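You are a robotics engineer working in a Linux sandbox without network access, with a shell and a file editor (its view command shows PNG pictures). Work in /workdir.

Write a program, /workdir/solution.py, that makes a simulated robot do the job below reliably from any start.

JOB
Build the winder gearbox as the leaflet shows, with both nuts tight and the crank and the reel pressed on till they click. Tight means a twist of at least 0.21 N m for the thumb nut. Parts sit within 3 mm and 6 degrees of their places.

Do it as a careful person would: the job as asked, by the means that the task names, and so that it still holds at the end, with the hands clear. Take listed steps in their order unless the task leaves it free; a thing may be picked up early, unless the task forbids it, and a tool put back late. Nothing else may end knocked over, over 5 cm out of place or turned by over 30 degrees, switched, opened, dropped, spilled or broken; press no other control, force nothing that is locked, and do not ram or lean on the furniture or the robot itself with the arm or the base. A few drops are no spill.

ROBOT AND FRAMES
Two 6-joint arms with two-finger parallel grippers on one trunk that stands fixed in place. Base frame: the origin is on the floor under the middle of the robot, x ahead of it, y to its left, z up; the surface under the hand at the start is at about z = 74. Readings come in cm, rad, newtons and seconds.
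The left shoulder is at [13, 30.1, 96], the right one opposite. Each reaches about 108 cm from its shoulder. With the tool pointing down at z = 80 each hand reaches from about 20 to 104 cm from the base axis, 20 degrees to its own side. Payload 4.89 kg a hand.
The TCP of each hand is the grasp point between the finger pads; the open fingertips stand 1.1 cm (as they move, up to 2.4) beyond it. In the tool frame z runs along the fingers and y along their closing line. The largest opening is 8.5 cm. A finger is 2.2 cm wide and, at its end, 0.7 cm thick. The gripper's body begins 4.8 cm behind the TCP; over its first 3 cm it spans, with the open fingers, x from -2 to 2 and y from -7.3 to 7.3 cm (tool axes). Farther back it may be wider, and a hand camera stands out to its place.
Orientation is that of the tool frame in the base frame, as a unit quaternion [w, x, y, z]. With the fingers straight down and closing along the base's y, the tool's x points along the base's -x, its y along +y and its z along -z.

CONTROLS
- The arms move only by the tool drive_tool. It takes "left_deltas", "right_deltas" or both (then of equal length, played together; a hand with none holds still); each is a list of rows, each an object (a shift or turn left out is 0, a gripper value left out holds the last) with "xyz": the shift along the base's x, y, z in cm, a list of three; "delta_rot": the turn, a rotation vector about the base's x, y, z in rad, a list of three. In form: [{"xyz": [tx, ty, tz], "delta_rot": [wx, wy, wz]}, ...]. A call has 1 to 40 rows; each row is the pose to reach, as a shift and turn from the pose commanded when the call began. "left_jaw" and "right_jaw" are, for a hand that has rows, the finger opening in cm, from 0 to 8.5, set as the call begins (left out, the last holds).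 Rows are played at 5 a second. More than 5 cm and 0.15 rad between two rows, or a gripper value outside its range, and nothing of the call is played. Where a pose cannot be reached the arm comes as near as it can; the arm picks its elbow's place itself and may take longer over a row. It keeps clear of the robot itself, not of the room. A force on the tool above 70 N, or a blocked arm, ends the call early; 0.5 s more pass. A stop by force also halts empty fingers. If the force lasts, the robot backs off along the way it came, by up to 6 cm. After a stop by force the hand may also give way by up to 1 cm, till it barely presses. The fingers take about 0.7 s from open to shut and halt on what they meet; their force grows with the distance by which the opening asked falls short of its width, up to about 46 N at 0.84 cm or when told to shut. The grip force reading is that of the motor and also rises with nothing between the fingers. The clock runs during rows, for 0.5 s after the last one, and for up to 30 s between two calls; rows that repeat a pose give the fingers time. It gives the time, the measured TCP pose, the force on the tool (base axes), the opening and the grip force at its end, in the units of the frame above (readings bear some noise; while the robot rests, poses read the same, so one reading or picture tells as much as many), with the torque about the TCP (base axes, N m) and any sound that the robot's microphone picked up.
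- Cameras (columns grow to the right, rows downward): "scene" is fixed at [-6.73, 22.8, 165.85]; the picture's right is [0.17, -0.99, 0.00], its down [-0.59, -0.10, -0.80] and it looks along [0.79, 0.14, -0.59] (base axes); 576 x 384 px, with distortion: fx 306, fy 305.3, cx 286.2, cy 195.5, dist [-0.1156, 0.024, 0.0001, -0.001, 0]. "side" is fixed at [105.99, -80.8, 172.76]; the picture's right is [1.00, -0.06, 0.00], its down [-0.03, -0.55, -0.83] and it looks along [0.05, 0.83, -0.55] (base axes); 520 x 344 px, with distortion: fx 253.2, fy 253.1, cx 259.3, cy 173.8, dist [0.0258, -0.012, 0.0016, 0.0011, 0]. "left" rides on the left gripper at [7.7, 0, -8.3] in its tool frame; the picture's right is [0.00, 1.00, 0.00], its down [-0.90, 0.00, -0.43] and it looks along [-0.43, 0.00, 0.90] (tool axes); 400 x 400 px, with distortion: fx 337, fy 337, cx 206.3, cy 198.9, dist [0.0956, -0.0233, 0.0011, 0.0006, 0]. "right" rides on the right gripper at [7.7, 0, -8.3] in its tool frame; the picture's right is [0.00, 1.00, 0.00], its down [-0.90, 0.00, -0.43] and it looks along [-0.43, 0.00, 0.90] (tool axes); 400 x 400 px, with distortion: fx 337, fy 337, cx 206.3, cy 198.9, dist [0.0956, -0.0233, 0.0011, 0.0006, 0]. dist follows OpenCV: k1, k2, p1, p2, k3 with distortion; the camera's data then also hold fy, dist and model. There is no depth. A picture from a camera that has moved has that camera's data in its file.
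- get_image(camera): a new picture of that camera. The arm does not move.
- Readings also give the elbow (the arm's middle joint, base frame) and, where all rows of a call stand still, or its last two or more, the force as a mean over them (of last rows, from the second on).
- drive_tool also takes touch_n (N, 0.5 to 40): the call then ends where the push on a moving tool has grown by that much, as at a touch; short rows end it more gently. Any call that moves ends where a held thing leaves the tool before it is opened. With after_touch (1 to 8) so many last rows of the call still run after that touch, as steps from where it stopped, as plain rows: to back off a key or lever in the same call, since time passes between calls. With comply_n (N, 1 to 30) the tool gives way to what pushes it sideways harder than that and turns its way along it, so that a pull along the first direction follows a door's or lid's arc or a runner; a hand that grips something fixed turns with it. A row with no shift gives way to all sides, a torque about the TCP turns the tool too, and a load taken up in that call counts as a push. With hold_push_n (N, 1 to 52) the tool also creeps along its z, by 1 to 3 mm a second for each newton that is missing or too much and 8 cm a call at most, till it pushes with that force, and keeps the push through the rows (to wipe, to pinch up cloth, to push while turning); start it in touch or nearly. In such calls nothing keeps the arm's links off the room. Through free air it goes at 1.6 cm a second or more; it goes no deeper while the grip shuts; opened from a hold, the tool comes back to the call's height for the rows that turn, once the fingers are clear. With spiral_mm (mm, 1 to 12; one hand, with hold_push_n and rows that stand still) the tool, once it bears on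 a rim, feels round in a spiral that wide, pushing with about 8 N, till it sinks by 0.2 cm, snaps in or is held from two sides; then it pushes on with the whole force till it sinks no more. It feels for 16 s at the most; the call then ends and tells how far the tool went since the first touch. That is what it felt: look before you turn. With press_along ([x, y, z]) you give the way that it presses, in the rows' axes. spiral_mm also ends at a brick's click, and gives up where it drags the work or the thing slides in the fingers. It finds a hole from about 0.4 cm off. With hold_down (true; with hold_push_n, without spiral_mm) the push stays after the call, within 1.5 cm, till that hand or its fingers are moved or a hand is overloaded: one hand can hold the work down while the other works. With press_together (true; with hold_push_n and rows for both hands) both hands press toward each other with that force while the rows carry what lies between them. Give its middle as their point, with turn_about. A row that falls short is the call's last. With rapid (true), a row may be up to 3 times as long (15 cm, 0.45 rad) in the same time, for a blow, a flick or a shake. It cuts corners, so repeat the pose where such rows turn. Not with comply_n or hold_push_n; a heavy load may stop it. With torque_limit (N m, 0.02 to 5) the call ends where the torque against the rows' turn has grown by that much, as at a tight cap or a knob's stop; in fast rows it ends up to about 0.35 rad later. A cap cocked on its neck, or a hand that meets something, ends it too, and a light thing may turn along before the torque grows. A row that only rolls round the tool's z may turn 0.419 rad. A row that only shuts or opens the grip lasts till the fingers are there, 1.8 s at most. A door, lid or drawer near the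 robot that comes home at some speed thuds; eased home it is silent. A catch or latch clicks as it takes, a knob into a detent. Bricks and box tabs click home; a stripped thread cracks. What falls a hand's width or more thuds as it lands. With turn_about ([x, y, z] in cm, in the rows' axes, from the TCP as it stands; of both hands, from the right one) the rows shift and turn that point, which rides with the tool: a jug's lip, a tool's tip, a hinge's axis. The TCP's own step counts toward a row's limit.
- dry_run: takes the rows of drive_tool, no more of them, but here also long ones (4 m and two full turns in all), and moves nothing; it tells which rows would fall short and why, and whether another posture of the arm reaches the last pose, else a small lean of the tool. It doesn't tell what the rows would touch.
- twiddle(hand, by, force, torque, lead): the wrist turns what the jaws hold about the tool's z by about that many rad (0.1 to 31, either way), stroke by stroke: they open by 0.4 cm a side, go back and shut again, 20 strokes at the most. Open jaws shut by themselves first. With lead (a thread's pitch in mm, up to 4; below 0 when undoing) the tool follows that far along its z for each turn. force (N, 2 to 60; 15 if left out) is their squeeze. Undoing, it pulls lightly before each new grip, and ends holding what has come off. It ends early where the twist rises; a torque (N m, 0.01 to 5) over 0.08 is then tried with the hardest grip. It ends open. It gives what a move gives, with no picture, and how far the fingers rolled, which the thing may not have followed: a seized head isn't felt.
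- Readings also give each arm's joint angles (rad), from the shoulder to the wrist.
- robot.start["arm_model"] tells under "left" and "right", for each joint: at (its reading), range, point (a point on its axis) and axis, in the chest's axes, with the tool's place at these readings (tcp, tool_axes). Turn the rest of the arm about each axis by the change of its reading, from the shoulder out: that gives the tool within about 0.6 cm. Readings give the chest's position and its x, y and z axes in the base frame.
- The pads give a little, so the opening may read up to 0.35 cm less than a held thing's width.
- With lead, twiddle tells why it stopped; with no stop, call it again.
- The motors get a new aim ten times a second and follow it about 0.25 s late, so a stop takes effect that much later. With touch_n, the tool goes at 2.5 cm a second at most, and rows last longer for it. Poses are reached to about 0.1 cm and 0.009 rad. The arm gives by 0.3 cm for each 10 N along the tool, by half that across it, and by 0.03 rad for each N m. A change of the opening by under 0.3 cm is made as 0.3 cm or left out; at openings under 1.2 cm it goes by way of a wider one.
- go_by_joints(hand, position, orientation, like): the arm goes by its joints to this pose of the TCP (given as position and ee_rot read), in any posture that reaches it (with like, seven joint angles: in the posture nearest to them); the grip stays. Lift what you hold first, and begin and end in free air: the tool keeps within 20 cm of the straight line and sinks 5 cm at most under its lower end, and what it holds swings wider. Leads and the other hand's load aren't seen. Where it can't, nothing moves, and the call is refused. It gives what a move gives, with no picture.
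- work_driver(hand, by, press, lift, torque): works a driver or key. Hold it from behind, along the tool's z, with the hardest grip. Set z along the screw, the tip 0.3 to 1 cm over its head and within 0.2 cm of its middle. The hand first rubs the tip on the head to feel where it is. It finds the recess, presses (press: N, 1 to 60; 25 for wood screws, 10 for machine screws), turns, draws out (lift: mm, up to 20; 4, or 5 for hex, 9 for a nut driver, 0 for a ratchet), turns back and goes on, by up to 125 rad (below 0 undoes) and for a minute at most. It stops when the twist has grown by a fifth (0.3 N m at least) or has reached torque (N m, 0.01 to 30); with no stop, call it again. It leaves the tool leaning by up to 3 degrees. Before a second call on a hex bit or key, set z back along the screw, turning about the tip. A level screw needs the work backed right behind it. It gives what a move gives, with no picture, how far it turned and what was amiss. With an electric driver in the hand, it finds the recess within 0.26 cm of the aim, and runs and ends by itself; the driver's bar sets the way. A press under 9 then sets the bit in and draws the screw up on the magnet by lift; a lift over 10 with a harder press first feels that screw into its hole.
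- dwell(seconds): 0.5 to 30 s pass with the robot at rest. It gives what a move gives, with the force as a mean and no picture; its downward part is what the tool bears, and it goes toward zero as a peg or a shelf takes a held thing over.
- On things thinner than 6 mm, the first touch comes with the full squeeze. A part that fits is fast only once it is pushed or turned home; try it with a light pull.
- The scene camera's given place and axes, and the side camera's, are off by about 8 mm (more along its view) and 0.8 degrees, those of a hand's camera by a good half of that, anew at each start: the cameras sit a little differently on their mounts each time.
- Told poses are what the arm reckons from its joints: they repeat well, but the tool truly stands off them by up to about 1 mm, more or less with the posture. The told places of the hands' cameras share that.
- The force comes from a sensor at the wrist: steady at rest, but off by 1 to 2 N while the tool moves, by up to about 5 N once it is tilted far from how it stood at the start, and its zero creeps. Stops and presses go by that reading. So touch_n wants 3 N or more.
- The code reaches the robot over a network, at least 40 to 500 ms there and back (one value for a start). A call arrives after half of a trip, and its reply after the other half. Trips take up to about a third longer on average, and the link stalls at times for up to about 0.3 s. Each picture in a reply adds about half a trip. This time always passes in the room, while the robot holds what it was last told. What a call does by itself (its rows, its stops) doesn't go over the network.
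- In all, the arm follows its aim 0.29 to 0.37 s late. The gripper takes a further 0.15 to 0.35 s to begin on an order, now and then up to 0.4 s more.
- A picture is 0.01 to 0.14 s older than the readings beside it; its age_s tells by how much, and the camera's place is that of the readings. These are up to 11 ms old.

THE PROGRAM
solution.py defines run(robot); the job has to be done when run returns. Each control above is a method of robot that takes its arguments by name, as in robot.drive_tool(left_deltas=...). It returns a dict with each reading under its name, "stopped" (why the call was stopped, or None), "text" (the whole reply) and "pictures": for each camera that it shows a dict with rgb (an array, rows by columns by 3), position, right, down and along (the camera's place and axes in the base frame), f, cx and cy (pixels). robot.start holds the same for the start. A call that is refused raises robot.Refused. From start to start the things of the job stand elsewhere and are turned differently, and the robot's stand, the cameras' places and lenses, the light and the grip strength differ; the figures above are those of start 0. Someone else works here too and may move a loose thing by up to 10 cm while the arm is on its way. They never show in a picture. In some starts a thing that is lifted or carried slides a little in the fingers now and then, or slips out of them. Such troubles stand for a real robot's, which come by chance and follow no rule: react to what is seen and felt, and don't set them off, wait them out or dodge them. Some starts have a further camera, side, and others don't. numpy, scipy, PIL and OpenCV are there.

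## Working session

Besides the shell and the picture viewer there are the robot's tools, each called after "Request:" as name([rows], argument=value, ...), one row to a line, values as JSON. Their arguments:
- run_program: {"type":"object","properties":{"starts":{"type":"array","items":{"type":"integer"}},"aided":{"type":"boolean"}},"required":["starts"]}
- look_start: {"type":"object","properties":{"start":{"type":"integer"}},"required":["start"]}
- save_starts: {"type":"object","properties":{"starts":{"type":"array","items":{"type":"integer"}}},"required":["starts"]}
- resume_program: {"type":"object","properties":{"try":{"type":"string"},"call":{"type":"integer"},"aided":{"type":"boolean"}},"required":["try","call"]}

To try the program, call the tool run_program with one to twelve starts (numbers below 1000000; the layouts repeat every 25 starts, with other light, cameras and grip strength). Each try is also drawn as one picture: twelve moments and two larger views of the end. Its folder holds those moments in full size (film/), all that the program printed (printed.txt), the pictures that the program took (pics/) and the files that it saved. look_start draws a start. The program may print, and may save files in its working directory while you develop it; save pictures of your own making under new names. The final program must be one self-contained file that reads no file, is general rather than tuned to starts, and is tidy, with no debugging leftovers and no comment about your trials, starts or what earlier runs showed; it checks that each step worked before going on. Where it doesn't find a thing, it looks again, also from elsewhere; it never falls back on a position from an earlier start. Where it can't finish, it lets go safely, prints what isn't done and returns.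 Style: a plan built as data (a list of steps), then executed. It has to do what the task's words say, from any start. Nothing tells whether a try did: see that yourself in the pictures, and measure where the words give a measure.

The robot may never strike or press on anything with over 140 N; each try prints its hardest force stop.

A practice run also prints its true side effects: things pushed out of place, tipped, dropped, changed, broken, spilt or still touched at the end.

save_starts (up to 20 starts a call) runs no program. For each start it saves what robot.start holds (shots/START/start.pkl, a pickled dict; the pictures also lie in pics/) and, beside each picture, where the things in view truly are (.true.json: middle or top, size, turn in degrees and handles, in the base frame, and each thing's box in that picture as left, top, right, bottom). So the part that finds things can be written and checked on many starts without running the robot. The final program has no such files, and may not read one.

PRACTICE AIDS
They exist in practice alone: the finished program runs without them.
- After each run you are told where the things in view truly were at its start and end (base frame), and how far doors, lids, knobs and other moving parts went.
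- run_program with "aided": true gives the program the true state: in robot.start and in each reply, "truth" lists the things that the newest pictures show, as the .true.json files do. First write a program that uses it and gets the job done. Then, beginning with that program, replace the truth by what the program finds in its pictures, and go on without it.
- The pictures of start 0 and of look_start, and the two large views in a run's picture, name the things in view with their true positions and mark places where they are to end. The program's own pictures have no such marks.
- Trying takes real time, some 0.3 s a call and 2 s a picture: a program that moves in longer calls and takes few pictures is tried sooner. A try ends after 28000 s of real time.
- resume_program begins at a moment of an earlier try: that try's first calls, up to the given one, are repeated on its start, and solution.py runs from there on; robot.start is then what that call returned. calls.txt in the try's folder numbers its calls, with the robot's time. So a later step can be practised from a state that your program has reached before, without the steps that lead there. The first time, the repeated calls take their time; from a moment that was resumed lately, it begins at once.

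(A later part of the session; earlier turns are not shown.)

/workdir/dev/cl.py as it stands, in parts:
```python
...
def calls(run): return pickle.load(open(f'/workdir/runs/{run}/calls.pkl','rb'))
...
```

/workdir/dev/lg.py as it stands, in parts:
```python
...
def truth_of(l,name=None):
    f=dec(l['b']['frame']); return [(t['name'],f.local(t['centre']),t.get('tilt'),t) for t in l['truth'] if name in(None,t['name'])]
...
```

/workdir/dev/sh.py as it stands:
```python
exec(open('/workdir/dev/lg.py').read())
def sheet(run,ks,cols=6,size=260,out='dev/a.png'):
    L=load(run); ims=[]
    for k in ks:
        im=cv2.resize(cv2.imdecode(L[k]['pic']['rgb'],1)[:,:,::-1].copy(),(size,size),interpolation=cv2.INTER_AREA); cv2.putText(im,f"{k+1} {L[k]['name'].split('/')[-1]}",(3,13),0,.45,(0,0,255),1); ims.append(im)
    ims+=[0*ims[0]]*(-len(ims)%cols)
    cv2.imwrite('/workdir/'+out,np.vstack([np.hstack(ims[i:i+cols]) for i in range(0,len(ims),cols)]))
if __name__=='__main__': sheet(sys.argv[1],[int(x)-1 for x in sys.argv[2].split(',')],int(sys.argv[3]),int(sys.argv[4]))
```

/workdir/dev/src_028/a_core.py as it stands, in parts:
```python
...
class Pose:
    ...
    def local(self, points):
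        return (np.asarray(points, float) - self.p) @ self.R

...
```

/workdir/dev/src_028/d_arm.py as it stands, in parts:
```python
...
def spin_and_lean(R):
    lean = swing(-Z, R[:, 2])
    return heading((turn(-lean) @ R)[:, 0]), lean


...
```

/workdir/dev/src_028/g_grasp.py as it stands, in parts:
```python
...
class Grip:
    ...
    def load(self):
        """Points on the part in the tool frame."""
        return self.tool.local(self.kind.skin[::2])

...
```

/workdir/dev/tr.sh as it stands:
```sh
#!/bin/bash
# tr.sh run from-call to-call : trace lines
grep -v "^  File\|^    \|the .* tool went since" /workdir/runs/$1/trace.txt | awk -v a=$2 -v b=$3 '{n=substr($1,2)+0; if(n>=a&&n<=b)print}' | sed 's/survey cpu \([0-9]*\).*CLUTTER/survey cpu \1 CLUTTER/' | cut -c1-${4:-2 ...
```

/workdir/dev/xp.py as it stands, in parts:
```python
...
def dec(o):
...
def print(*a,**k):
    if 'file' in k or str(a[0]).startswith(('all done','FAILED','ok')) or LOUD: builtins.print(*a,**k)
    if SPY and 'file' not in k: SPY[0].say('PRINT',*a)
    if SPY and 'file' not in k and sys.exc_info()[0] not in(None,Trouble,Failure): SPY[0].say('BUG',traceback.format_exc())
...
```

```bash
cd /workdir; sed -n 1,290p src/i_build.py
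```

```text
# ---------------------------------------------------------------- the work

@dataclass(eq=False)
class Step:
    """Something to be done, by the builder's method `action`, with a part on the plate's middle line."""
    action: str
    kind: Kind
    x: float
    seat: float                 # the height of the part's underside when it has been lowered
    entry: float = None         # and when it meets its hole or shaft
    slack: float = 0.15         # how far above its seat it may be let go

    def __str__(self):
        return f"{self.action.replace('_', ' ')} the {self.kind.name} at x = {self.x:+.1f} cm"

    def tool(self, grip, height):
        """The tool's pose with the part's underside at this height."""
        return Pose([self.x, 0, height], grip.upright) @ grip.tool


SCOUTING = ((0, 0, 0), (0, -0.35, 0), (0.4, 0, 0), (-0.4, 0, 0), (0, 0.3, 0))      # leans of the hand
PLATE_VIEWS = ((-1.57, 0.0, 30, 8.5), (-1.57, 0.35, 26, 2.0), (0.0, -0.26, 25, 4.0), (1.57, 0.0, 25, 8.5))
SURVEY = ((-32, -4), (-32, 10), (-11, 16), (-11, -4), (11, -4), (11, 16), (31, 14), (31, -4))
# Rounds of a search: the camera's spin in a new survey, the rating worth a closer look, and the rating to be reached.
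SEARCHES = ((None, 0.64, SURE), (0.0, MAYBE, SURE), (0.8, MAYBE, 0.6), (-0.8, MAYBE, 0.55))
TIGHT, THREAD, THREAD_ANGLE = 0.3, 1.25, 37.5       # a nut's twist in N m, its pitch in mm, and its way down


def find_kit(robot):
    """Looks for the plate with both hands; gives the arm on its side, steered in the kit's frame."""
    arms = sorted((Arm(robot, hand) for hand in ("left", "right")), key=lambda arm: -abs(arm.aim.p[1]))
    for arm in arms:
        start, side = arm.aim, -arm.sign
        arm.go(start.shifted(max(106 - start.p[2], 0) * Z), Pose([45, 35 * side, 106], DOWN), settle=2)
    for lean in SCOUTING:
        for arm in arms:
            arm.go(Pose(arm.aim.p, turn(lean) @ DOWN), settle=2)
            marks = spot_marks(arm.look(), 77.0)
            if marks:
                arm = min(arms, key=lambda arm: np.linalg.norm(arm.hub - marks[0]))
                arm.frame = kit_frame(*marks)
                return arm
    raise Failure("the base plate is nowhere to be seen")


class Builder:
    ATTEMPTS = 10

    def __init__(self, arm, plan):
        self.arm, self.bench = arm, Bench()
        self.unplaced = [step for step in plan if step.entry]
        self.hue = self.grip = None
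        self.mislaid = None     # the part that is to be looked for if the hand turns out to be empty
        self.tried = []         # the tool's poses at the grips made in this step
        self.alarms = 0         # how often a picture has shown in this step that the part has moved

    # ---- moving

    def move(self, *goals, **options):
        """Moves through free air."""
        stopped = self.arm.go(*goals, **options)
        if stopped:
            raise Trouble(f"a move was cut short ({stopped.split(';')[0]})")

    def room(self, terrain, poses):
        """The least height of the hand and its load over everything, at these poses."""
        p, R = np.array([pose.p for pose in poses]), np.array([pose.R for pose in poses])
        room = terrain.room(p, R, (self.arm.jaw,) if self.grip else (1.0, 4.5, 8.5), terrain.WIDE).min()
        return min(room, terrain.above(carried(p, R, self.grip.load), terrain.WIDE).min() - 0.7) if self.grip else room

    def raised(self, pose, height=-np.inf):
        """The pose at this height or above, drawn in toward the shoulder until the arm reaches it."""
        pose = pose.shifted(max(height - pose.p[2], 0) * Z)
        inward = level(heading(self.arm.hub - pose.p))
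        while self.arm.posture(pose.p, pose.R)[0] < 0.5:
            pose = pose.shifted(0.2 * inward)
        return pose

    def travel(self, goal, jaw=None):
        """Goes up, across and down to the goal, no higher than is needed."""
        terrain, start = self.bench.terrain(), self.arm.aim
        for height in np.arange(min(start.p[2], goal.p[2], 35), 36, 1.0):
            over_start, over_goal = self.raised(start, height), self.raised(goal, height)
            if self.room(terrain, [over_start] + self.arm.path(over_start, over_goal, 1.0)) > 1.0:
                break
        if over_start.p[2] > start.p[2] + 0.1:
            self.move(over_start, settle=0)
        self.move(over_goal, over_goal, goal, jaw=jaw, settle=2)
        if not self.arm.is_at(goal):
            raise Trouble("the arm fell short of its goal")

    def backed_off(self, tool, jaw, least):
        """The nearest pose back along the fingers at which the hand is above everything."""
        terrain = self.bench.terrain()
        for back in np.arange(least, 9, 0.5):
            pose = tool.shifted(-back * tool.axis)
            if terrain.room(pose.p, pose.R, (jaw,), terrain.LOOSE) > 0.6:
                break
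        return self.raised(pose)

    def withdraw(self):
        """Draws the open fingers back."""
        arm = self.arm
        self.move(self.raised(arm.aim.shifted(-arm.aim.axis)), step=0.5, settle=0)
        self.move(self.backed_off(arm.aim, arm.jaw, 2.0), step=1.5)

    # ---- looking

    def look(self):
        view = self.arm.look()
        add_colours(view, self.hue)
        return view

    def view(self, target, distance, pixel=(206, 160), spin=0.0):
        """Takes a picture that shows the target at this pixel, from as near this distance and as plumb as can be."""
        arm, terrain = self.arm, self.bench.terrain()
        outward = level(heading(target - arm.hub))
        ray = arm.mount.R @ unit([(pixel[0] - 206) / 337, (pixel[1] - 199) / 337, 1])
        ways = [(farther, lean) for farther in range(0, 14, 2) for lean in np.radians(np.arange(-35, 50, 5))]
        for farther, lean in sorted(ways, key=lambda way: way[0] + 25 * way[1] ** 2):
            R = tool_axes(heading(-outward) + spin, lean * np.cross(outward, Z))
            pose = Pose(target - R @ (arm.mount.p + (distance + farther) * ray), R)
            if arm.reaches(pose.p, R, 1.5) and self.room(terrain, [pose]) > 2:
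                self.travel(pose, 8.5)
                return self.look()
        return None

    def measure_kit(self):
        """Finds the kit's frame and the camera's mount exactly."""
        arm, views, offset = self.arm, [], np.zeros(3)
        for spin, pitch, distance, jaw in PLATE_VIEWS:
            R = tool_axes(spin) @ turn(-pitch * Y)
            self.move(Pose(PLATE_TOP * Z - R @ (MOUNT.p + distance * MOUNT.axis), R), jaw=jaw, settle=2)
            views.append(arm.look())
            offset += arm.bias @ arm.told.R / len(PLATE_VIEWS)
        if np.linalg.norm(offset) > 0.14:       # the readings put this camera off the usual place
            arm.told_mount = arm.told_mount.shifted(offset)
            for view in views:
                view.tool_in_base = view.tool_in_base @ Pose(-offset)
        frame, mount, quality = calibrate(views, arm.frame, arm.told_mount)
        if quality < 0.65:
            raise Trouble("the base plate could not be measured")
        arm.frame, arm.mount, self.hue = frame, mount, wood_hue(views)

    @property
    def kinds(self):
        """The kinds to look out for: of the parts still to be fitted, and of the last one fitted."""
        return list(dict.fromkeys([step.kind for step in self.unplaced] + [thing.kind for thing in self.bench.fitted[-1:]]))

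    def surplus(self, kind):
        """How many more loose parts of this kind are in sight than are still to be fitted."""
        return self.bench.count(kind) - sum(step.kind is kind for step in self.unplaced)

    def survey(self, spin=0.0):
        """Looks over the whole board and its surroundings."""
        views = list(filter(None, (self.view(np.array([x, y, 0.0]), 33, spin=spin) for x, y in SURVEY)))
        for view in views:
            self.bench.notice([view], self.kinds)
        self.bench.clutter = spot_clutter(views, [FIXTURES] + self.bench.fitted + self.bench.loose)

    def look_round(self, thing):
        """Looks over the surroundings of the place where a part has gone missing."""
        self.bench.strays.add(thing.kind)
        view = self.view(thing.middle * [1, 1, 0], 33)
        if view:
            self.bench.notice([view], self.kinds, thing.middle, 16.0)

    def search(self, thing, surplus):
        """Looks for a missing part round its place, and then all over, unless this surplus of its kind is in sight."""
        self.look_round(thing)
        if self.surplus(thing.kind) < surplus:
            self.survey()

    def inspect(self, thing, spin, sure):
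        """Looks at a part from near by, from two sides; gives it, if it is there, and the views."""
        distance, apart = (34, 30) if thing.kind is COVER else (20, 100)
        views = [self.view(thing.middle, distance, (206 + side * apart, 170), spin) for side in (-1, 1)]
        if not all(views):
            return None, []
        self.bench.notice(views, self.kinds, thing.middle, 5.0)
        found = [other for other in self.bench.loose if other.kind is thing.kind and other.score > sure
                 and np.linalg.norm(other.middle - thing.middle) < 1.5]
        return (found[0] if found else None), views

    def find(self, kind):
        """A loose part of this kind, freshly seen, and the views that show it.  One that is in the way comes first."""
        def promise(thing):
            return min(thing.score, 0.75) + 0.2 * (PLATE.distance(thing.middle * [1, 1, 0]) < 2)

        for spin, worth, sure in SEARCHES:
            if spin is not None:
                self.bench.strays.add(kind)
                self.survey(spin)
            doubted = []
            for _ in range(6):
                rest = [thing for thing in self.bench.loose if thing.kind is kind and promise(thing) > worth
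                        and all(np.linalg.norm(thing.middle - spot) > 1.5 for spot in doubted)]
                if not rest:
                    break
                likely = max(rest, key=lambda thing: promise(thing) - 0.001 * np.linalg.norm(thing.middle - self.arm.aim.p))
                thing, views = (likely, []) if likely.is_racked else self.inspect(likely, spin or 0.0, sure)
                if thing:
                    return thing, views
                doubted.append(likely.middle)
                if likely.score > SURE:
                    self.look_round(likely)
        raise Failure(f"no {kind.name} is to be seen")

    def alarm(self, message):
        """Acts on what a picture seems to show, unless pictures keep crying wolf."""
        self.alarms += 1
        if self.alarms <= 3:
            raise Trouble(message)

    # ---- handling

    @property
    def is_holding(self):
        return self.grip is not None and self.arm.jaw > 0.3

    @property
    def held(self):
        """The part in the fingers, where the grip puts it."""
        return Thing(self.grip.kind, self.arm.pose @ self.grip.tool.inverse())

    def pick(self, step):
        """Takes a part for this step."""
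        arm = self.arm
        seen, views = self.find(step.kind)

        def surcharge(thing, grip):
            tool, places = thing.pose @ grip.tool, [step.tool(grip, height) for height in (step.seat, step.entry + 2)]
            if grip.is_true and not all(arm.reaches(place.p, place.R) for place in places):
                return np.inf
            return sum(2 * np.exp(-np.linalg.norm(rotvec(tool.R @ tried.R.T)) / 0.6)
                       for tried in self.tried if np.linalg.norm(tool.p - tried.p) < 3)

        thing, grip = choose_grip(seen, self.bench.terrain(seen), arm, surcharge)
        self.mislaid = seen
        self.tried.append(thing.pose @ grip.tool)
        self.travel(self.backed_off(thing.pose @ grip.tool, grip.opening, 3.0), grip.opening)
        view = self.look()
        if views:
            if rating([view], thing.kind, refine([view], thing.kind, thing.pose, LEVEL)) < MAYBE - 0.1:
                self.alarm(f"the {thing.kind.name} is no longer where it was")
            elif thing.is_level:
                thing.pose = refine([view], thing.kind, thing.pose, LEVEL)
            else:
                thing.pose = refine(views + [view], thing.kind, thing.pose, ANYHOW / 2)
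        tool = thing.pose @ grip.tool
        self.move(self.raised(tool.shifted(-3 * tool.axis)), settle=0)
        arm.go(tool, step=0.5, touch_n=6)
        if np.linalg.norm(arm.pose.p - tool.p) > 0.3:
            raise Trouble(f"the fingers did not get down to the {thing.kind.name}")
        arm.set_jaw(0)
        if not (arm.jaw > 0.4 if grip.is_rough else -0.4 < arm.jaw - grip.width < 0.2):
            raise Trouble(f"the fingers closed to {arm.jaw:.2f} cm, which is not the {thing.kind.name}")
        self.bench.forget(seen)
        self.grip = replace(grip, tool=thing.pose.inverse() @ arm.pose, width=arm.jaw)
        self.move(self.raised(arm.aim, arm.aim.p[2] + 1.5), step=0.5, settle=0)

    def resting_place(self):
        """The part's pose on a free spot of the board where the hand can put it down and take it again."""
        def effort(pose):
            is_averted = grip.kind is CRANK and pose.R[0, 0] < -0.7       # the wrist may not roll that far
            return np.linalg.norm(rotvec((pose @ grip.tool).R @ arm.aim.R.T)) + 3 * is_averted

        arm, grip, terrain = self.arm, self.grip, self.bench.terrain()
        if grip.kind is COVER:
            return Pose(COVER_REST, grip.upright)
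        lean = turn(swing(grip.up, Z))
        lowest = min((grip.kind.cloud @ grip.up).min(), (grip.tool(finger_points(grip.width)) @ grip.up).min())
        spots = np.array([[x, y, 0] for x in np.arange(-28, 29, 2.0) for y in np.arange(-5, 14, 2.0)])
        things = [FIXTURES] + self.bench.fitted + self.bench.clutter + self.bench.loose
        free = np.min([thing.distance(spots + 0.5 * Z) for thing in things], 0)
        cost = -np.minimum(free, grip.kind.radius + 4) + 0.03 * np.linalg.norm(spots - arm.aim.p, axis=1)
        for spot in spots[np.argsort(cost)]:
            poses = [Pose(spot - lowest * Z - turn(a * Z) @ lean @ grip.kind.middle * [1, 1, 0], turn(a * Z) @ lean)
                     for a in np.arange(0, 6.2, np.pi / 8)]
            for pose in sorted(poses, key=effort):
                tool = pose @ grip.tool
                way = np.array([tool.p - back * tool.axis + 0.15 * Z for back in (0, 1.5, 3, 4.5)])
                axes = np.array([tool.R] * len(way))
                if (arm.reaches(way, axes, 2).all() and arm.reaches(spot + 6 * Z, tool_axes(0), 2)
                        and terrain.room(way, axes, (grip.width, grip.opening), terrain.WIDE).min() > -0.1):
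                    return pose
        raise Trouble(f"there is no free spot to put the {grip.kind.name} down")

    def put_down(self):
        """Stands the held part on the board, to take it anew."""
```

```bash
cd /workdir; sed -n 290,520p src/i_build.py; cat src/z_run.py; cat dev/xp.py
```

```text
        """Stands the held part on the board, to take it anew."""
        arm, grip = self.arm, self.grip
        tool = self.resting_place() @ grip.tool
        self.travel(self.raised(tool.shifted(2.5 * Z)))
        arm.go(tool.shifted(-0.5 * Z), step=0.25, touch_n=4)
        self.bench.loose.append(self.held)
        self.grip = self.mislaid = None
        arm.set_jaw(grip.opening)
        self.withdraw()

    def fetch(self, step):
        """Gets a part for this step truly into the fingers, standing it up first if it lies or leans."""
        for _ in range(4):
            self.pick(step)
            if self.grip.is_true:
                return
            self.put_down()
        raise Trouble(f"the {step.kind.name} will not stand upright")

    def lower(self, step):
        """Carries the held part over its place and lowers it to its seat."""
        arm, grip = self.arm, self.grip
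        self.travel(step.tool(grip, step.entry + 1.8))
        if not self.is_holding:
            raise Trouble(f"the {step.kind.name} has slipped out of the fingers")
        view = self.look()
        if step.kind not in (AXLE, SHORT_SPACER) and has_slid(view, step.kind, view.tool @ grip.tool.inverse()):
            self.alarm(f"the {step.kind.name} has slid in the fingers")
        arm.sounds.clear()
        arm.go(step.tool(grip, step.entry + 0.5), step=0.45, touch_n=5, settle=0)
        for attempt in range(4):
            arm.go(arm.aim.shifted((step.seat - 0.35 - self.held.pose.p[2]) * Z), step=0.2, touch_n=5)
            if self.is_down(step, step.slack):
                return
            if step.kind.meshes and self.held.pose.p[2] < step.seat + 1.2 and attempt != 2:
                self.mesh()
            else:
                arm.push([arm.aim] * 3, 15 if step.kind is AXLE else 10, spiral_mm=6 if attempt else 4,
                         press_along=(arm.frame.R @ -Z).tolist())
            if self.is_down(step, 0.7 if step.kind is AXLE and attempt else step.slack):
                return
            if np.hypot(*(self.held.pose.p - step.x * X)[:2]) > 0.8:
                break
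        raise Trouble(f"the {step.kind.name} does not go down onto its seat")

    def is_down(self, step, slack):
        """Whether the part is on its seat, or has left the fingers when its shaft could guide it there."""
        height = self.held.pose.p[2]
        if not self.is_holding and height > step.entry - 0.5:
            raise Trouble(f"the {step.kind.name} has slipped out of the fingers")
        return height < step.seat + slack or not self.is_holding

    def mesh(self):
        """Rocks a gear that stands on its neighbour's teeth, under a light push."""
        arm, middle = self.arm, self.held.pose.p
        angles = 0.15 * np.sin(np.linspace(0, 2 * np.pi, 17))
        arm.push([arm.aim.turned(angle * Z, middle) for angle in angles], 5)

    def let_go(self, step):
        """Leaves the part in its place."""
        grip, self.grip, self.mislaid = self.grip, None, None
        self.unplaced.remove(step)
        self.bench.fitted.append(Thing(grip.kind, Pose([step.x, 0, step.seat], grip.upright)))
        self.arm.set_jaw(grip.opening)
        self.withdraw()

    def confirm(self, step):
        """Looks whether the part just let go of is on its seat; if that is not plain, whether it lies elsewhere."""
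        view, thing = self.look(), self.bench.fitted[-1]
        if rating([view], step.kind, refine([view], step.kind, thing.pose, LEVEL / 2, (0.25, 0.15))) < 0.2:
            self.search(thing, 1)
            if self.surplus(step.kind) > 0:
                self.unplaced.append(step)
                self.bench.fitted.remove(thing)
                raise Trouble(f"the {step.kind.name} has not stayed on its seat")

    def touch(self, step, x):
        """Sets the shut finger tips on the part at x; gives how far it stands above its place there."""
        top = Pose([x, 0, step.seat + step.kind.solids[0].head[0, 2] + finger_tip(0)], tool_axes(0))
        self.travel(top.shifted(2.5 * Z), 0)
        self.arm.go(top.shifted(-0.5 * Z), step=0.3, touch_n=5)
        return self.arm.pose.p[2] - top.p[2]

    def twiddle(self, angle):
        """Turns the nut down, or up for an angle below 0; gives how far it went and whether it came to a stop."""
        arm, turned = self.arm, 0.0
        while turned < abs(angle):
            reply = arm.call("twiddle", hand=arm.hand, by=12.5 * np.sign(angle), force=15, torque=TIGHT,
                             lead=THREAD * np.sign(angle))
            if reply["stopped"]:
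                return turned, reply["stopped"]
            turned += 12.5
        return turned, None

    # ---- the actions of the plan

    def fit(self, step):
        if step in self.unplaced:
            self.fetch(step)
            self.lower(step)
            self.let_go(step)
            self.confirm(step)

    def screw_on(self, step):
        if step in self.unplaced:
            self.fetch(step)
            self.lower(step)
            turned, stopped = self.twiddle(2 * THREAD_ANGLE)
            if "torque" not in str(stopped) or turned < 0.6 * THREAD_ANGLE:
                self.twiddle(-turned - 25)
                self.arm.set_jaw(0)
                raise Trouble("the nut did not run down and come tight")
            self.let_go(step)

    def press_down(self, step):
        """Feels whether the part is right down on its seat, and presses it harder and harder where it is not."""
        arm = self.arm
        for force in (10, 15, 20, 25, 30):
            is_seated = True
            for x in (-8.5, 8.5) if step.kind is COVER else (step.x,):
                if self.touch(step, x) > 0.2:
                    is_seated = False
                    arm.push([arm.aim] * 8, force)
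                self.move(arm.aim.shifted(1.5 * Z), step=0.75)
            if is_seated:
                return
        raise Failure(f"the {step.kind.name} stays above its seat")

    def press_home(self, step):
        """Presses on the part, harder and harder, till it clicks."""
        arm = self.arm
        for force in (22, 32, 42, 52):
            if arm.has_clicked:
                break
            self.touch(step, step.x)
            arm.push([arm.aim] * 12, force)
            self.move(arm.aim.shifted(1.5 * Z), step=0.75)
        if not arm.has_clicked:
            raise Trouble(f"the {step.kind.name} does not click")

    def line_up(self, step):
        """Turns the crank, if need be, till its arm points at the reel."""
        arm, hub = self.arm, np.array([step.x, 0, step.seat])
        for _ in range(4):
            view = self.view(hub + 2 * X, 17)
            if view is None:
                raise Trouble("the crank cannot be brought into view")
            angle = crank_angle(view, hub)
            if abs(angle) < 0.04:
                return
            tool = Pose(hub + (0.35 + finger_tip(2.2)) * Z, tool_axes(angle))
            self.travel(tool.shifted(3.5 * Z), 4.0)
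            self.move(tool, step=0.5, touch_n=6)
            arm.set_jaw(0)
            arm.go(Pose(tool.p, tool_axes(0)), settle=2, torque_limit=0.5)
            arm.set_jaw(4.0)
            self.withdraw()
            self.press_home(step)
        raise Failure("the crank's arm does not stay turned toward the reel")

    # ---- running the plan

    def recover(self):
        """After a mishap: puts down what the hand still holds, or else looks for what it has lost."""
        arm = self.arm
        if self.is_holding:
            self.move(self.raised(arm.aim, arm.aim.p[2] + 2), step=1.0)
            self.put_down()
            return
        if self.grip:
            self.mislaid, self.grip = self.held, None
        arm.set_jaw(arm.jaw + 1.5)
        self.withdraw()
        if self.mislaid:
            mislaid, self.mislaid = self.mislaid, None
            self.search(mislaid, 0)
            step = self.unplaced[0]
            if step.kind.bores[0] and PLATE.distance(mislaid.middle * [1, 1, 0]) < 2:
                self.bench.loose.append(Thing(step.kind, Pose([step.x, 0, step.seat]), 0.6))    # it may have dropped on

    def persist(self, name, action, *arguments):
        """Runs an action till it has gone through without a mishap."""
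        self.tried, self.alarms = [], 0
        for attempt in range(self.ATTEMPTS):
            try:
                if attempt:
                    self.recover()
                return action(*arguments)
            except (Trouble, self.arm.robot.Refused, ValueError, IndexError, cv2.error) as trouble:
                print(f"{name}: {trouble}")
        raise Failure("too many attempts have failed")

    def stand_clear(self):
        """Puts down what the hand holds, and lifts it well away."""
        if self.grip:
            self.recover()
        self.move(self.raised(self.arm.aim, 25), jaw=self.arm.jaw)


A1, A2, A3, A4 = AXLE_X
PLAN = [
    *(Step("fit", AXLE, x, seat=0.8, entry=2.0) for x in AXLE_X),
    *(Step("press_down", AXLE, x, seat=0.8) for x in AXLE_X),
    Step("fit", CRANK_GEAR, A1, seat=2.0, entry=5.8),
    Step("fit", SHORT_SPACER, A3, seat=2.0, entry=5.8),
    Step("fit", LONG_SPACER, A4, seat=2.0, entry=5.8),
    Step("fit", DOUBLE_GEAR, A2, seat=2.0, entry=5.8),
    Step("fit", DOUBLE_GEAR, A3, seat=3.0, entry=5.8),
    Step("fit", SHORT_SPACER, A2, seat=4.0, entry=5.8),
    Step("fit", REEL_GEAR, A4, seat=4.0, entry=5.8),
    *(Step("fit", PILLAR, x, seat=2.0, entry=7.2) for x in STUD_X),
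    Step("fit", COVER, 0.0, seat=5.1, entry=7.2, slack=1.4),
    Step("press_down", COVER, 0.0, seat=5.1),
    *(Step("screw_on", NUT, x, seat=6.45, entry=7.2) for x in STUD_X),
    Step("fit", CRANK, A1, seat=6.25, entry=7.1),
    Step("press_home", CRANK, A1, seat=6.1),
    Step("fit", REEL, A4, seat=6.25, entry=7.1),
    Step("press_home", REEL, A4, seat=6.1),
    Step("line_up", CRANK, A1, seat=6.1),
]


def run(robot):
    builder, to_do = None, list(PLAN)
    try:
        builder = Builder(find_kit(robot), PLAN)
        builder.persist("measure the kit", builder.measure_kit)
        builder.persist("look over the bench", builder.survey)
        while to_do:
            builder.persist(to_do[0], getattr(builder, to_do[0].action), to_do[0])
            to_do.pop(0)
        print("The gearbox is built.")
    except (Failure, robot.Refused) as failure:
        print(f"Giving up: {failure}. Not done:", "; ".join(map(str, to_do)))
    if builder:
        try:
            builder.persist("stand clear", builder.stand_clear)
        except Failure:
            print("The hand could not be drawn clear.")


# ---- development harness (not part of the final program)
import pickle, os, time, io, traceback, sys
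np.set_printoptions(precision=2, suppress=True, linewidth=170)
KINDS={k.name:k for k in (CRANK_GEAR, DOUBLE_GEAR, REEL_GEAR, SHORT_SPACER, LONG_SPACER, PILLAR, NUT, CRANK, REEL, AXLE, COVER)}
TRUE={'crank gear':'crank gear','double gear':'double gear','reel gear':'reel gear','short spacer':'short spacer','long spacer':'long spacer','pillar':'metal pillar','thumb nut':'thumb nut','crank':'crank','reel':'take-up reel','axle':'steel axle','cover':'acrylic cover'}
def enc(o):
    if isinstance(o,Kind): return ('#K',o.name) if o.name in KINDS else ('#C',o.solids[0].middle,o.solids[0].half)
    if isinstance(o,Step): return ('#T',str(o))
    if isinstance(o,(Pose,Thing,Grip,Bench,Arm)): return ('#O',type(o).__name__,{k:enc(v) for k,v in vars(o).items() if k not in('robot','reply')})
    if isinstance(o,list): return [enc(x) for x in o]
    if isinstance(o,set): return {enc(x) for x in o}
    return o
def dec(o):
    if isinstance(o,tuple) and o and isinstance(o[0],str):
        if o[0]=='#K': return KINDS[o[1]]
        if o[0]=='#S': return [p for p in PLAN if p.action!='press_down'][o[1]]
        if o[0]=='#T': return next(p for p in PLAN if str(p)==o[1])
        if o[0]=='#C': return Kind('clutter',[Solid(*zip(o[1]-o[2],o[1]+o[2]))])
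        if o[0]=='#O':
            c=globals()[o[1]]; x=c.__new__(c); x.__dict__.update({k:dec(v) for k,v in o[2].items()})
            if c is Bench: x.__dict__.setdefault('strays',set())
            if c is Arm: x.__dict__.setdefault('told_mount',MOUNT)
            return x
    if isinstance(o,list): return [dec(x) for x in o]
    if isinstance(o,set): return {dec(x) for x in o}
    return o
def words(t): return ' '.join(l.split('; the commanded')[0] for l in t.split('\n') if not l.startswith(('left_','right_','chest','time','left joints','right joints')))
class Spy:
    def __init__(s, robot):
        s.r=robot; s.Refused=robot.Refused; s.start=robot.start; s.n=0; s.log=[]; s.truth=robot.start.get('truth') or []; s.state=robot.start; s.b=None; s.step=-1; s.f=open('trace.txt','w'); s.calls=[]
    def say(s,*a): print(f"[{s.n} t{s.state['time']:.0f} p{len(s.log)}]",*a,file=s.f,flush=True)
    def __getattr__(s, name):
        f=getattr(s.r,name)
        def g(**kw):
            o=f(**kw); s.n+=1
            if o.get('truth') is not None: s.truth=o['truth']
            tag='/'.join(fr.name for fr in traceback.extract_stack() if hasattr(Builder,fr.name) and fr.name not in('look','view','persist','move'))
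            if name=='get_image':
                c=kw['camera']; pic=dict(o['pictures'][c]); pic['rgb']=cv2.imencode('.png',np.uint8(pic['rgb']))[1]
                b=s.b; s.log.append(dict(n=s.n,name=tag,step=s.step,cam=c,pic=pic,jaw=s.state[c+'_gripper_width'],truth=s.truth,
                    b=b and dict(frame=enc(b.arm.frame),mount=enc(b.arm.mount),tm=enc(b.arm.told_mount),hue=b.hue,grip=enc(b.grip),bench=enc(b.bench))))
                if 'heard' in o['text']: s.say('  !',name,words(o['text'])[:300])
            elif 'time' in o:
                s.state=o; t=words(o['text'])
                s.calls.append((s.n,s.step,tag,name,{k:(len(v) if k.endswith('deltas') else v) for k,v in kw.items()},{k:v for k,v in o.items() if k not in('pictures','truth')}))
                if any(w in t for w in('sound','thud','click','crack','heard')) or (o['stopped'] and 'as was asked' not in str(o['stopped'])): s.say('  !',name,t[:300])
            return o
        return g
def brief(arm): return f"F{arm.force.round(1)} w{arm.jaw:.2f} | "+words(arm.reply['text'])[:170]
def desc(t): return f"{t.kind.name} {t.middle.round(2)} T{np.degrees(t.pose.tilt):.0f} s{t.score:.2f}"
_slide=slide
def slide(view,kind,pose):
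    r=_slide(view,kind,pose)
    if SPY: SPY[0].say('  slide',np.round(r,2))
    return r
SPY=[]
_push=Arm.push
def push(s,poses,force,**k):
    _push(s,poses,force,**k); b=s.robot.b
    s.robot.say('  push',force,k.get('spiral_mm'),b.grip and b.held.pose.p,[words(c[5]['text'])[:150] for c in s.robot.calls[-7:] if 'hold_push_n' in c[4]][-1],'| after',s.force.round(1),s.pose.p)
Arm.push=push
class Dev(Builder):
    def vs(s,thing):
        T=[(s.arm.frame.local(t['centre']),t) for t in s.arm.robot.truth if t['name']==TRUE[thing.kind.name]]
        if not T: return ''
        c,t=min(T,key=lambda x:np.linalg.norm(x[0]-thing.middle)); return f"truth-est {(c-thing.middle).round(2)} T{t.get('tilt')}"
    def note(s,*a): s.arm.robot.say(' ',*a)
    def inspect(s,thing,*a):
        r=super().inspect(thing,*a); s.note('inspect',desc(thing),'->',r[0] and desc(r[0]),s.vs(r[0] or thing)); return r
    def survey(s,*a):
        t0=time.process_time(); super().survey(*a); s.note('survey',f'cpu {time.process_time()-t0:.0f}','; '.join(desc(t) for t in s.bench.loose),'CLUTTER',[(t.pose.p[:2].round().tolist(),t.kind.solids[0].half.round(1).tolist()) for t in s.bench.clutter])
    def look_round(s,thing):
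        super().look_round(thing); s.note('look_round',desc(thing),'->','; '.join(desc(t)+' '+s.vs(t) for t in s.bench.loose if t.kind is thing.kind))
    def pick(s,step):
        super().pick(step); g=s.grip; tip=g.tool.p+finger_tip(g.width)*g.tool.R[:,2]
        s.note('picked',f"w{s.arm.jaw:.2f} pitch{np.degrees(np.arccos(np.clip(-g.tool.R[2,2],-1,1))):.0f} rest{np.degrees(np.arccos(min(g.up[2],1))):.0f} true{int(g.is_true)} rough{int(g.is_rough)} tip{tip.round(2)}")
    def look(s):
        v=super().look()
        if s.grip: s.note('held',s.vs(Thing(s.grip.kind,v.tool@s.grip.tool.inverse())))
        return v
    def is_down(s,step,slack):
        s.note('down?',f"h-seat {s.held.pose.p[2]-step.seat:.2f} xy {(s.held.pose.p-step.x*X)[:2]}",brief(s.arm)[:90]); return super().is_down(step,slack)
    def confirm(s,step):
        super().confirm(step); s.note('left',s.vs(s.bench.fitted[-1]))
    def touch(s,*a):
        r=super().touch(*a); s.note('touch',round(r,2),brief(s.arm)[:60]); return r
    def twiddle(s,*a):
        r=super().twiddle(*a); s.note('twiddle',r,s.held.pose.p); return r
    def recover(s):
        s.note('RECOVER',s.arm.pose.p,brief(s.arm)); super().recover()
import builtins; LOUD=False
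def print(*a,**k):
    if 'file' in k or str(a[0]).startswith(('all done','FAILED','ok')) or LOUD: builtins.print(*a,**k)
    if SPY and 'file' not in k: SPY[0].say('PRINT',*a)
    if SPY and 'file' not in k and sys.exc_info()[0] not in(None,Trouble,Failure): SPY[0].say('BUG',traceback.format_exc())
DROPS=0; DUE=set(); RNG=[]
_drive=Arm.drive
def drive(s,poses,jaw=None,**k):
    spy=s.robot; b=getattr(spy,'b',None)
    if b and b.grip and spy.step in DUE and len(poses)>=5 and not k:
        DUE.discard(spy.step); n=int(RNG[0].integers(1,len(poses)-2)); _drive(s,poses[:n]); spy.say('INJECT drop at',b.held.middle)
        _drive(s,poses[n:n+4],s.jaw+1.5); _drive(s,[s.aim]*2); _drive(s,[s.aim]*2,0); return 'injected: the held thing left the tool'
    return _drive(s,poses,jaw,**k)
Arm.drive=drive
def save(spy,b,i):
    pickle.dump(dict(n=spy.n,i=i,b={k:enc(v) for k,v in vars(b).items() if not isinstance(v,View)}),open(f'state_{i}.pkl','wb'))
def begin(robot):
    spy=Spy(robot); SPY.append(spy); i=0
    if RESUME:
        s=pickle.load(open(RESUME,'rb')); b=Dev.__new__(Dev); b.__dict__.update({k:dec(v) for k,v in s['b'].items()}); b.arm.robot=spy; b.arm.reply=spy.start; spy.n=s['n']; spy.b=b; i=s['i']
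    else:
        b=spy.b=Dev(find_kit(spy),PLAN); b.persist('measure',b.measure_kit); b.persist('survey',b.survey)
    return spy,b,i
def finish():
    pickle.dump(SPY[0].log,open('log.pkl','wb')); pickle.dump(SPY[0].calls,open('calls.pkl','wb'))
def run(robot):
    i=-1
    try:
        spy,b,i=begin(robot)
        RNG.append(np.random.default_rng(int(abs(b.arm.mount.p[0]*1e7))%100000)); DUE.update(DROPS if isinstance(DROPS,list) else RNG[0].choice([n for n,p in enumerate(PLAN) if p.entry],DROPS,replace=False).tolist())
        for i in (STEPS or range(i,len(PLAN))):
            spy.step=i; save(spy,b,i); spy.say('STEP',i,PLAN[i]); b.persist(PLAN[i],getattr(b,PLAN[i].action),PLAN[i])
        b.persist('clear',b.stand_clear); print('all done',round(spy.state['time']))
    except Exception:
        SPY[0].say(traceback.format_exc()); print('FAILED at',i,traceback.format_exc()[-100:])
    finally: finish()
```

```bash
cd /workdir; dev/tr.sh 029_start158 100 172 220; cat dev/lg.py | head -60
```

```text
[102 t189 p27]   picked w0.76 pitch0 rest0 true1 rough0 tip[ 0.01 -0.01  2.64]
[105 t194 p28]   held truth-est [-0.1  -0.1   0.02] T0
[107 t197 p28]   down? h-seat 0.97 xy [0.03 0.01] F[0.4 0.1 0.4] w0.76 | stopped in row 7 (left hand): the force on the tool changed by as m
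[112 t209 p29]   left truth-est [-0.06 -0.08 -0.01] T0
[112 t209 p29] STEP 4 press down the axle at x = -5.7 cm
[115 t216 p29]   touch -0.01 F[-0.2  0.1  0.8] w0.00 | stopped in row 11 (left hand): the
[116 t217 p29] STEP 5 press down the axle at x = -1.9 cm
[118 t222 p29]   touch 0.01 F[-0.1  0.1  1.3] w0.00 | stopped in row 11 (left hand): the
[119 t223 p29] STEP 6 press down the axle at x = +1.9 cm
[121 t228 p29]   touch 0.0 F[0.2 0.1 0.3] w0.00 | stopped in row 11 (left hand): the fo
[122 t229 p29] STEP 7 press down the axle at x = +5.7 cm
[124 t234 p29]   touch 0.0 F[ 0.2 -0.1  1.7] w0.00 | stopped in row 11 (left hand): the
[125 t235 p29] STEP 8 fit the crank gear at x = -5.7 cm
[129 t241 p31]   inspect crank gear [-25.26  -3.89   2.52] T0 s0.73 -> crank gear [-25.12  -3.93   2.52] T0 s0.82 truth-est [ 0.01 -0.09 -0.03] T0
[135 t250 p32]   picked w1.32 pitch0 rest0 true1 rough0 tip[-0.02  0.    2.92]
[138 t254 p33]   held truth-est [ 0.03 -0.11  0.05] T0
[138 t254 p33]   slide [0.15 0.61]
[140 t262 p33]   down? h-seat -0.00 xy [-0.05  0.01] F[-0.1 -0.2  1. ] w1.32 | stopped in row 25 (left hand): the force on the tool changed by 
[144 t266 p34]   left truth-est [ 0.03 -0.09 -0.03] T0
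[144 t266 p34] STEP 9 fit the short spacer at x = +1.9 cm
[149 t273 p36]   inspect short spacer [27.68 -3.47  0.5 ] T0 s0.92 -> short spacer [27.69 -3.47  0.5 ] T0 s0.90 truth-est [-0.05 -0.03 -0.01] T0
[155 t284 p37]   picked w1.36 pitch0 rest0 true1 rough0 tip[0.06 0.04 0.16]
[158 t288 p38]   held truth-est [-0.04 -0.08  0.  ] T0
[160 t296 p38]   down? h-seat -0.05 xy [ 0.01 -0.05] F[-0.6  0.8  0.4] w1.36 | stopped in row 25 (left hand): the force on the tool changed by 
[164 t300 p39]   left truth-est [-0.08 -0.08 -0.01] T0
[164 t300 p39] STEP 10 fit the long spacer at x = +5.7 cm
[169 t306 p41]   inspect long spacer [ 3.98 -8.29  1.  ] T0 s0.85 -> long spacer [ 3.99 -8.29  1.  ] T0 s0.88 truth-est [-0.03 -0.13 -0.01] T0
import sys,glob,pickle,time;sys.path.insert(0,'/workdir/dev')
exec(open('/workdir/dev/off.py').read())
exec(open('/workdir/dev/xp.py').read())
np.set_printoptions(precision=2,suppress=True,linewidth=170)
def pic_view(l,colours=True):
    pic=dict(l['pic']); pic['rgb']=cv2.imdecode(pic['rgb'],1); b=l['b']
    v=View(pic,l['jaw'],dec(b['frame']) if b else Pose(),dec(b['mount']) if b else MOUNT,dec(b['tm']) if b and 'tm' in b else MOUNT)
    if b and b['hue'] is not None and colours: add_colours(v,b['hue'])
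    return v
def bench_of(l): return dec(l['b']['bench'])
def grip_of(l): return dec(l['b']['grip'])
def truth_of(l,name=None):
    f=dec(l['b']['frame']); return [(t['name'],f.local(t['centre']),t.get('tilt'),t) for t in l['truth'] if name in(None,t['name'])]
class R0:
    def __init__(s,st): s.start=pickle.load(open(f'/workdir/shots/{st%25}/start.pkl','rb'))
def builder_of(run,i):
    s=pickle.load(open(f'/workdir/runs/{run}/state_{i}.pkl','rb')); b=Builder.__new__(Builder); b.__dict__.update({k:dec(v) for k,v in s['b'].items()}); b.arm.reply=R0(int(run.split('start')[1])).start; return b
LOUD=True
```

```bash
cd /workdir; cat > dev/t_158.py <<'E'
exec(open('/workdir/dev/lg.py').read())
L=pickle.load(open('/workdir/runs/029_start158/log.pkl','rb'))
for i,l in enumerate(L):
    if 30<=i<=46:
        print(i+1,l['n'],l['name'],[(n,c.round(1).tolist(),t) for n,c,t,_ in truth_of(l) if n in('crank gear','steel axle')])
C=pickle.load(open('/workdir/runs/029_start158/calls.pkl','rb'))
f=dec(L[40]['b']['frame'])
for c in C:
    if 140<=c[0]<=172:
        o=c[5]; w,x,y,z=o['left_ee_rot']; R=f.R.T@Rotation.from_quat([x,y,z,w]).as_matrix()
        print(c[0],c[2],c[4],f.local(o['left_position']).round(1),np.round(spin_and_lean(R)[0],2),spin_and_lean(R)[1].round(2),o['left_gripper_width'],o['left_contact_force'],o['stopped'] and o['stopped'][:40])
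E
python3 dev/t_158.py
```

```text
31 129 fit/fetch/pick/pick/find/inspect/inspect [('crank gear', [-25.1, -4.0, 2.5], 0)]
32 131 fit/fetch/pick/pick [('crank gear', [-25.1, -4.0, 2.5], 0)]
33 138 fit/lower [('steel axle', [1.8, -0.1, 3.3], 0), ('steel axle', [-1.9, -0.0, 3.3], 0), ('steel axle', [-5.7, -0.2, 3.3], 0), ('crank gear', [-5.7, -0.1, 10.2], 0)]
34 144 fit/confirm/confirm [('steel axle', [1.8, -0.1, 3.3], 0), ('steel axle', [-1.9, -0.0, 3.3], 0), ('crank gear', [-5.7, -0.1, 4.5], 0)]
35 147 fit/fetch/pick/pick/find/inspect/inspect [('crank gear', [-5.7, -0.1, 4.5], 0)]
36 149 fit/fetch/pick/pick/find/inspect/inspect [('crank gear', [-5.7, -0.1, 4.5], 0)]
37 151 fit/fetch/pick/pick [('crank gear', [-5.7, -0.1, 4.5], 0)]
38 158 fit/lower [('steel axle', [1.8, -0.1, 3.3], 0), ('steel axle', [-1.9, -0.0, 3.3], 0), ('steel axle', [5.6, -0.1, 3.3], 0), ('crank gear', [-5.7, -0.1, 4.5], 0)]
39 164 fit/confirm/confirm [('steel axle', [1.8, -0.1, 3.3], 0), ('steel axle', [-1.9, -0.0, 3.3], 0), ('steel axle', [-8.3, -0.9, 3.1], 72), ('steel axle', [5.6, -0.1, 3.3], 0), ('crank gear', [-11.8, -1.2, 4.1], 76)]
40 167 fit/fetch/pick/pick/find/inspect/inspect [('steel axle', [-1.9, -0.0, 3.3], 0), ('steel axle', [-8.3, -0.9, 3.1], 72), ('steel axle', [5.6, -0.1, 3.3], 0), ('crank gear', [-11.8, -1.2, 4.1], 76)]
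41 169 fit/fetch/pick/pick/find/inspect/inspect [('steel axle', [1.8, -0.1, 3.3], 0), ('steel axle', [-1.9, -0.0, 3.3], 0), ('steel axle', [5.6, -0.1, 3.3], 0), ('crank gear', [-11.8, -1.2, 4.1], 76)]
42 171 fit/fetch/pick/pick [('steel axle', [-1.9, -0.0, 3.3], 0), ('steel axle', [5.6, -0.1, 3.3], 0), ('crank gear', [-11.8, -1.2, 4.1], 76)]
43 185 recover/recover/search/look_round/look_round [('steel axle', [1.8, -0.1, 3.3], 0), ('steel axle', [-1.9, -0.0, 3.3], 0), ('steel axle', [-8.3, -0.9, 3.1], 72), ('steel axle', [5.6, -0.1, 3.3], 0), ('crank gear', [-11.8, -1.2, 4.1], 76)]
44 187 fit/fetch/pick/pick/find/inspect/inspect [('steel axle', [1.8, -0.1, 3.3], 0), ('steel axle', [-1.9, -0.0, 3.3], 0), ('steel axle', [-8.3, -0.9, 3.1], 72), ('steel axle', [5.6, -0.1, 3.3], 0), ('crank gear', [-11.8, -1.2, 4.1], 76)]
45 189 fit/fetch/pick/pick/find/inspect/inspect [('steel axle', [1.8, -0.1, 3.3], 0), ('steel axle', [-1.9, -0.0, 3.3], 0), ('steel axle', [5.6, -0.1, 3.3], 0), ('crank gear', [-11.8, -1.2, 4.1], 76)]
46 191 fit/fetch/pick/pick [('steel axle', [1.8, -0.1, 3.3], 0), ('steel axle', [-1.9, -0.0, 3.3], 0), ('steel axle', [5.6, -0.1, 3.3], 0), ('crank gear', [-11.8, -1.2, 4.1], 76)]
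47 204 fit/fetch/pick/pick/find/inspect/inspect [('steel axle', [5.6, -0.1, 3.3], 0), ('crank gear', [-11.8, -1.2, 4.1], 76)]
140 fit/lower {'touch_n': 5, 'left_deltas': 25} [-5.7 -0.   7.3] 0.0 [-0.  0.  0.] 1.32 [-0.1, 0.2, 1.0] stopped in row 25 (left hand): the force
141 fit/let_go {'left_deltas': 2, 'left_jaw': 3.2} [-5.7 -0.   7.3] 0.0 [-0.  0.  0.] 3.24 [0.1, 0.2, 0.2] None
142 fit/let_go/withdraw {'left_deltas': 2} [-5.7 -0.1  8.3] 0.0 [-0.  0.  0.] 3.24 [0.0, 0.1, -0.4] None
143 fit/let_go/withdraw {'left_deltas': 3} [-5.7 -0.1 10.3] 0.0 [-0.  0.  0.] 3.24 [0.3, 0.1, 0.0] None
145 fit/fetch/pick/pick/find/inspect/inspect/travel {'left_deltas': 1} [-5.7 -0.1 11.3] 0.0 [-0.  0.  0.] 3.24 [0.1, 0.2, -0.4] None
146 fit/fetch/pick/pick/find/inspect/inspect/travel {'left_deltas': 15, 'left_jaw': 8.5} [22.  -3.8  9.3] -1.39 [ 0. -0.  0.] 8.52 [0.4, 0.3, 0.1] None
148 fit/fetch/pick/pick/find/inspect/inspect/travel {'left_deltas': 8, 'left_jaw': 8.5} [33.1 -1.9  9.2] -1.39 [ 0.  0. -0.] 8.52 [0.3, 0.6, 0.0] None
150 fit/fetch/pick/pick/travel {'left_deltas': 11, 'left_jaw': 3.2} [27.7 -3.5  5.6] -0.62 [-0. -0.  0.] 3.2 [0.2, 0.1, 0.3] None
152 fit/fetch/pick/pick {'left_deltas': 1} [27.6 -3.5  5.5] -0.61 [-0. -0.  0.] 3.2 [-0.1, 0.1, 0.5] None
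153 fit/fetch/pick/pick {'touch_n': 6, 'left_deltas': 7} [27.6 -3.5  2.5] -0.61 [-0. -0.  0.] 3.2 [-0.2, 0.1, 0.2] None
154 fit/fetch/pick/pick {'left_deltas': 2, 'left_jaw': 0.0} [27.6 -3.5  2.5] -0.61 [-0. -0.  0.] 1.36 [-0.1, 0.1, 0.1] None
155 fit/fetch/pick/pick {'left_deltas': 3} [27.6 -3.6  4. ] -0.61 [-0. -0.  0.] 1.36 [0.3, 0.3, -0.5] None
156 fit/lower/travel {'left_deltas': 3} [27.7 -3.6 12.1] -0.61 [-0. -0.  0.] 1.36 [0.2, -0.2, -0.7] None
157 fit/lower/travel {'left_deltas': 12} [ 1.8 -0.1 10.1] -0.0 [-0. -0.  0.] 1.36 [0.1, 0.3, 0.1] None
159 fit/lower {'touch_n': 5, 'left_deltas': 3} [ 1.8 -0.1  8.8] -0.0 [ 0.  0. -0.] 1.36 [0.1, 0.1, 0.1] None
160 fit/lower {'touch_n': 5, 'left_deltas': 25} [ 1.8 -0.2  4.5] -0.0 [ 0.  0. -0.] 1.36 [1.0, -0.2, 0.4] stopped in row 25 (left hand): the force
161 fit/let_go {'left_deltas': 2, 'left_jaw': 3.2} [ 1.8 -0.2  4.5] -0.0 [ 0.  0. -0.] 3.16 [0.4, 0.0, 0.2] None
162 fit/let_go/withdraw {'left_deltas': 2} [ 1.8 -0.1  5.5] -0.0 [ 0.01  0.   -0.  ] 3.16 [0.3, -0.2, -0.6] None
163 fit/let_go/withdraw {'left_deltas': 3} [ 1.8 -0.1  7.5] -0.0 [ 0.  0. -0.] 3.16 [0.2, 0.5, -0.4] None
165 fit/fetch/pick/pick/find/inspect/inspect/travel {'left_deltas': 1} [ 1.8 -0.2  9.4] -0.0 [ 0.  0. -0.] 3.16 [0.2, -0.1, -0.5] None
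166 fit/fetch/pick/pick/find/inspect/inspect/travel {'left_deltas': 12, 'left_jaw': 8.5} [ -1.2 -10.8   9.9] -1.0 [-0. -0.  0.] 8.52 [-0.3, 0.0, -0.5] None
168 fit/fetch/pick/pick/find/inspect/inspect/travel {'left_deltas': 8, 'left_jaw': 8.5} [ 8.8 -5.3  9.8] -0.99 [ 0.08  0.05 -0.  ] 8.52 [0.1, 0.5, 0.2] None
170 fit/fetch/pick/pick/travel {'left_deltas': 7, 'left_jaw': 3.2} [ 4.  -8.4  5.7] -0.85 [ 0. -0.  0.] 3.2 [0.0, 0.3, 0.0] None
172 fit/fetch/pick/pick {'left_deltas': 1} [ 4.  -8.3  5.6] -0.76 [ 0. -0.  0.] 3.2 [-0.2, 0.0, 0.6] None
```

```bash
cd /workdir; ls runs/029_start158 runs/029_start158/film; python3 dev/sh.py 029_start158 33,34,38,39,40,43 3 400; sed -n 155,168p runs/029_start158/calls.txt | cut -c1-200; python3 - <<'E'
import pickle
C=pickle.load(open('/workdir/runs/029_start158/calls.pkl','rb'))
for c in C:
    if 157<=c[0]<=165: print(c[0],c[5]['time'],[l for l in c[5]['text'].split('\n') if not l.startswith(('right_','chest','left_j','left_el'))])
E
```

```text
runs/029_start158:
calls.pkl
calls.txt
film
film.png
log.pkl
pics
printed.txt
solution.py
state_0.pkl
state_1.pkl
state_10.pkl
state_11.pkl
state_12.pkl
state_13.pkl
state_14.pkl
state_15.pkl
state_16.pkl
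state_17.pkl
state_18.pkl
state_19.pkl
state_2.pkl
state_20.pkl
state_21.pkl
state_22.pkl
state_3.pkl
state_4.pkl
state_5.pkl
state_6.pkl
state_7.pkl
state_8.pkl
state_9.pkl
trace.txt

runs/029_start158/film:
00_0s.png
01_78s.png
02_117s.png
03_188s.png
04_271s.png
05_421s.png
06_583s.png
07_870s.png
08_1026s.png
09_1312s.png
10_1534s.png
11_1855s.png
155 283.9 s drive_tool
156 285.2 s drive_tool
157 288.3 s drive_tool
158 288.4 s get_image
159 289.9 s drive_tool
160 295.6 s drive_tool
161 297.1 s drive_tool
162 298.2 s drive_tool
163 299.5 s drive_tool
164 299.6 s get_image
165 300.6 s drive_tool
166 303.8 s drive_tool
167 303.9 s get_image
168 306.3 s drive_tool
157 288.3 ['time: 288.3', 'left_position: [74.71, 24.53, 85.15]', 'left_ee_rot: [-0.002, -0.381, 0.925, 0.001]', 'left_contact_force: [0.1, 0.3, 0.1]', 'left_mean force: [0.25, 0.29, 0.05]', 'left_torque: [-0.04, 0.01, 0.0]', 'left_gripper_width: 1.36', 'left_gripper_force: 39.0', "left joints allow a turn about the tool's z of: [3.84, -2.094]"]
159 289.9 ['time: 289.9', 'left_position: [74.67, 24.5, 83.85]', 'left_ee_rot: [0.001, -0.381, 0.925, -0.001]', 'left_contact_force: [0.1, 0.1, 0.1]', 'left_torque: [-0.01, 0.02, -0.01]', 'left_gripper_width: 1.36', 'left_gripper_force: 38.7', "left joints allow a turn about the tool's z of: [3.84, -2.094]"]
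160 295.6 ['time: 295.6', 'left_position: [74.63, 24.53, 79.51]', 'left_ee_rot: [0.001, -0.381, 0.925, -0.001]', 'left_contact_force: [1.0, -0.2, 0.4]', 'left_torque: [0.0, 0.07, 0.0]', 'left_gripper_width: 1.36', 'left_gripper_force: 39.1', "left joints allow a turn about the tool's z of: [3.84, -2.094]", "stopped in row 25 (left hand): the force on the tool changed by as much as was asked; the commanded pose now lies on the row's line, as far along as the tool got"]
161 297.1 ['time: 297.1', 'left_position: [74.63, 24.53, 79.5]', 'left_ee_rot: [0.001, -0.381, 0.925, -0.001]', 'left_contact_force: [0.4, 0.0, 0.2]', 'left_mean force: [0.57, -0.05, 0.32]', 'left_torque: [0.0, 0.05, 0.0]', 'left_gripper_width: 3.16', 'left_gripper_force: 0.1', "left joints allow a turn about the tool's z of: [3.84, -2.094]"]
162 298.2 ['time: 298.2', 'left_position: [74.64, 24.52, 80.49]', 'left_ee_rot: [0.002, -0.381, 0.925, -0.002]', 'left_contact_force: [0.3, -0.2, -0.6]', 'left_torque: [0.03, 0.05, -0.03]', 'left_gripper_width: 3.16', 'left_gripper_force: 0.0', "left joints allow a turn about the tool's z of: [3.84, -2.094]"]
163 299.5 ['time: 299.5', 'left_position: [74.64, 24.53, 82.52]', 'left_ee_rot: [0.001, -0.381, 0.925, -0.001]', 'left_contact_force: [0.2, 0.5, -0.4]', 'left_torque: [-0.09, 0.02, -0.03]', 'left_gripper_width: 3.16', 'left_gripper_force: 0.0', "left joints allow a turn about the tool's z of: [3.84, -2.094]"]
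165 300.6 ['time: 300.6', 'left_position: [74.63, 24.53, 84.44]', 'left_ee_rot: [0.001, -0.381, 0.925, -0.001]', 'left_contact_force: [0.2, -0.1, -0.5]', 'left_torque: [0.02, 0.02, -0.03]', 'left_gripper_width: 3.16', 'left_gripper_force: 0.0', "left joints allow a turn about the tool's z of: [3.84, -2.094]"]
```

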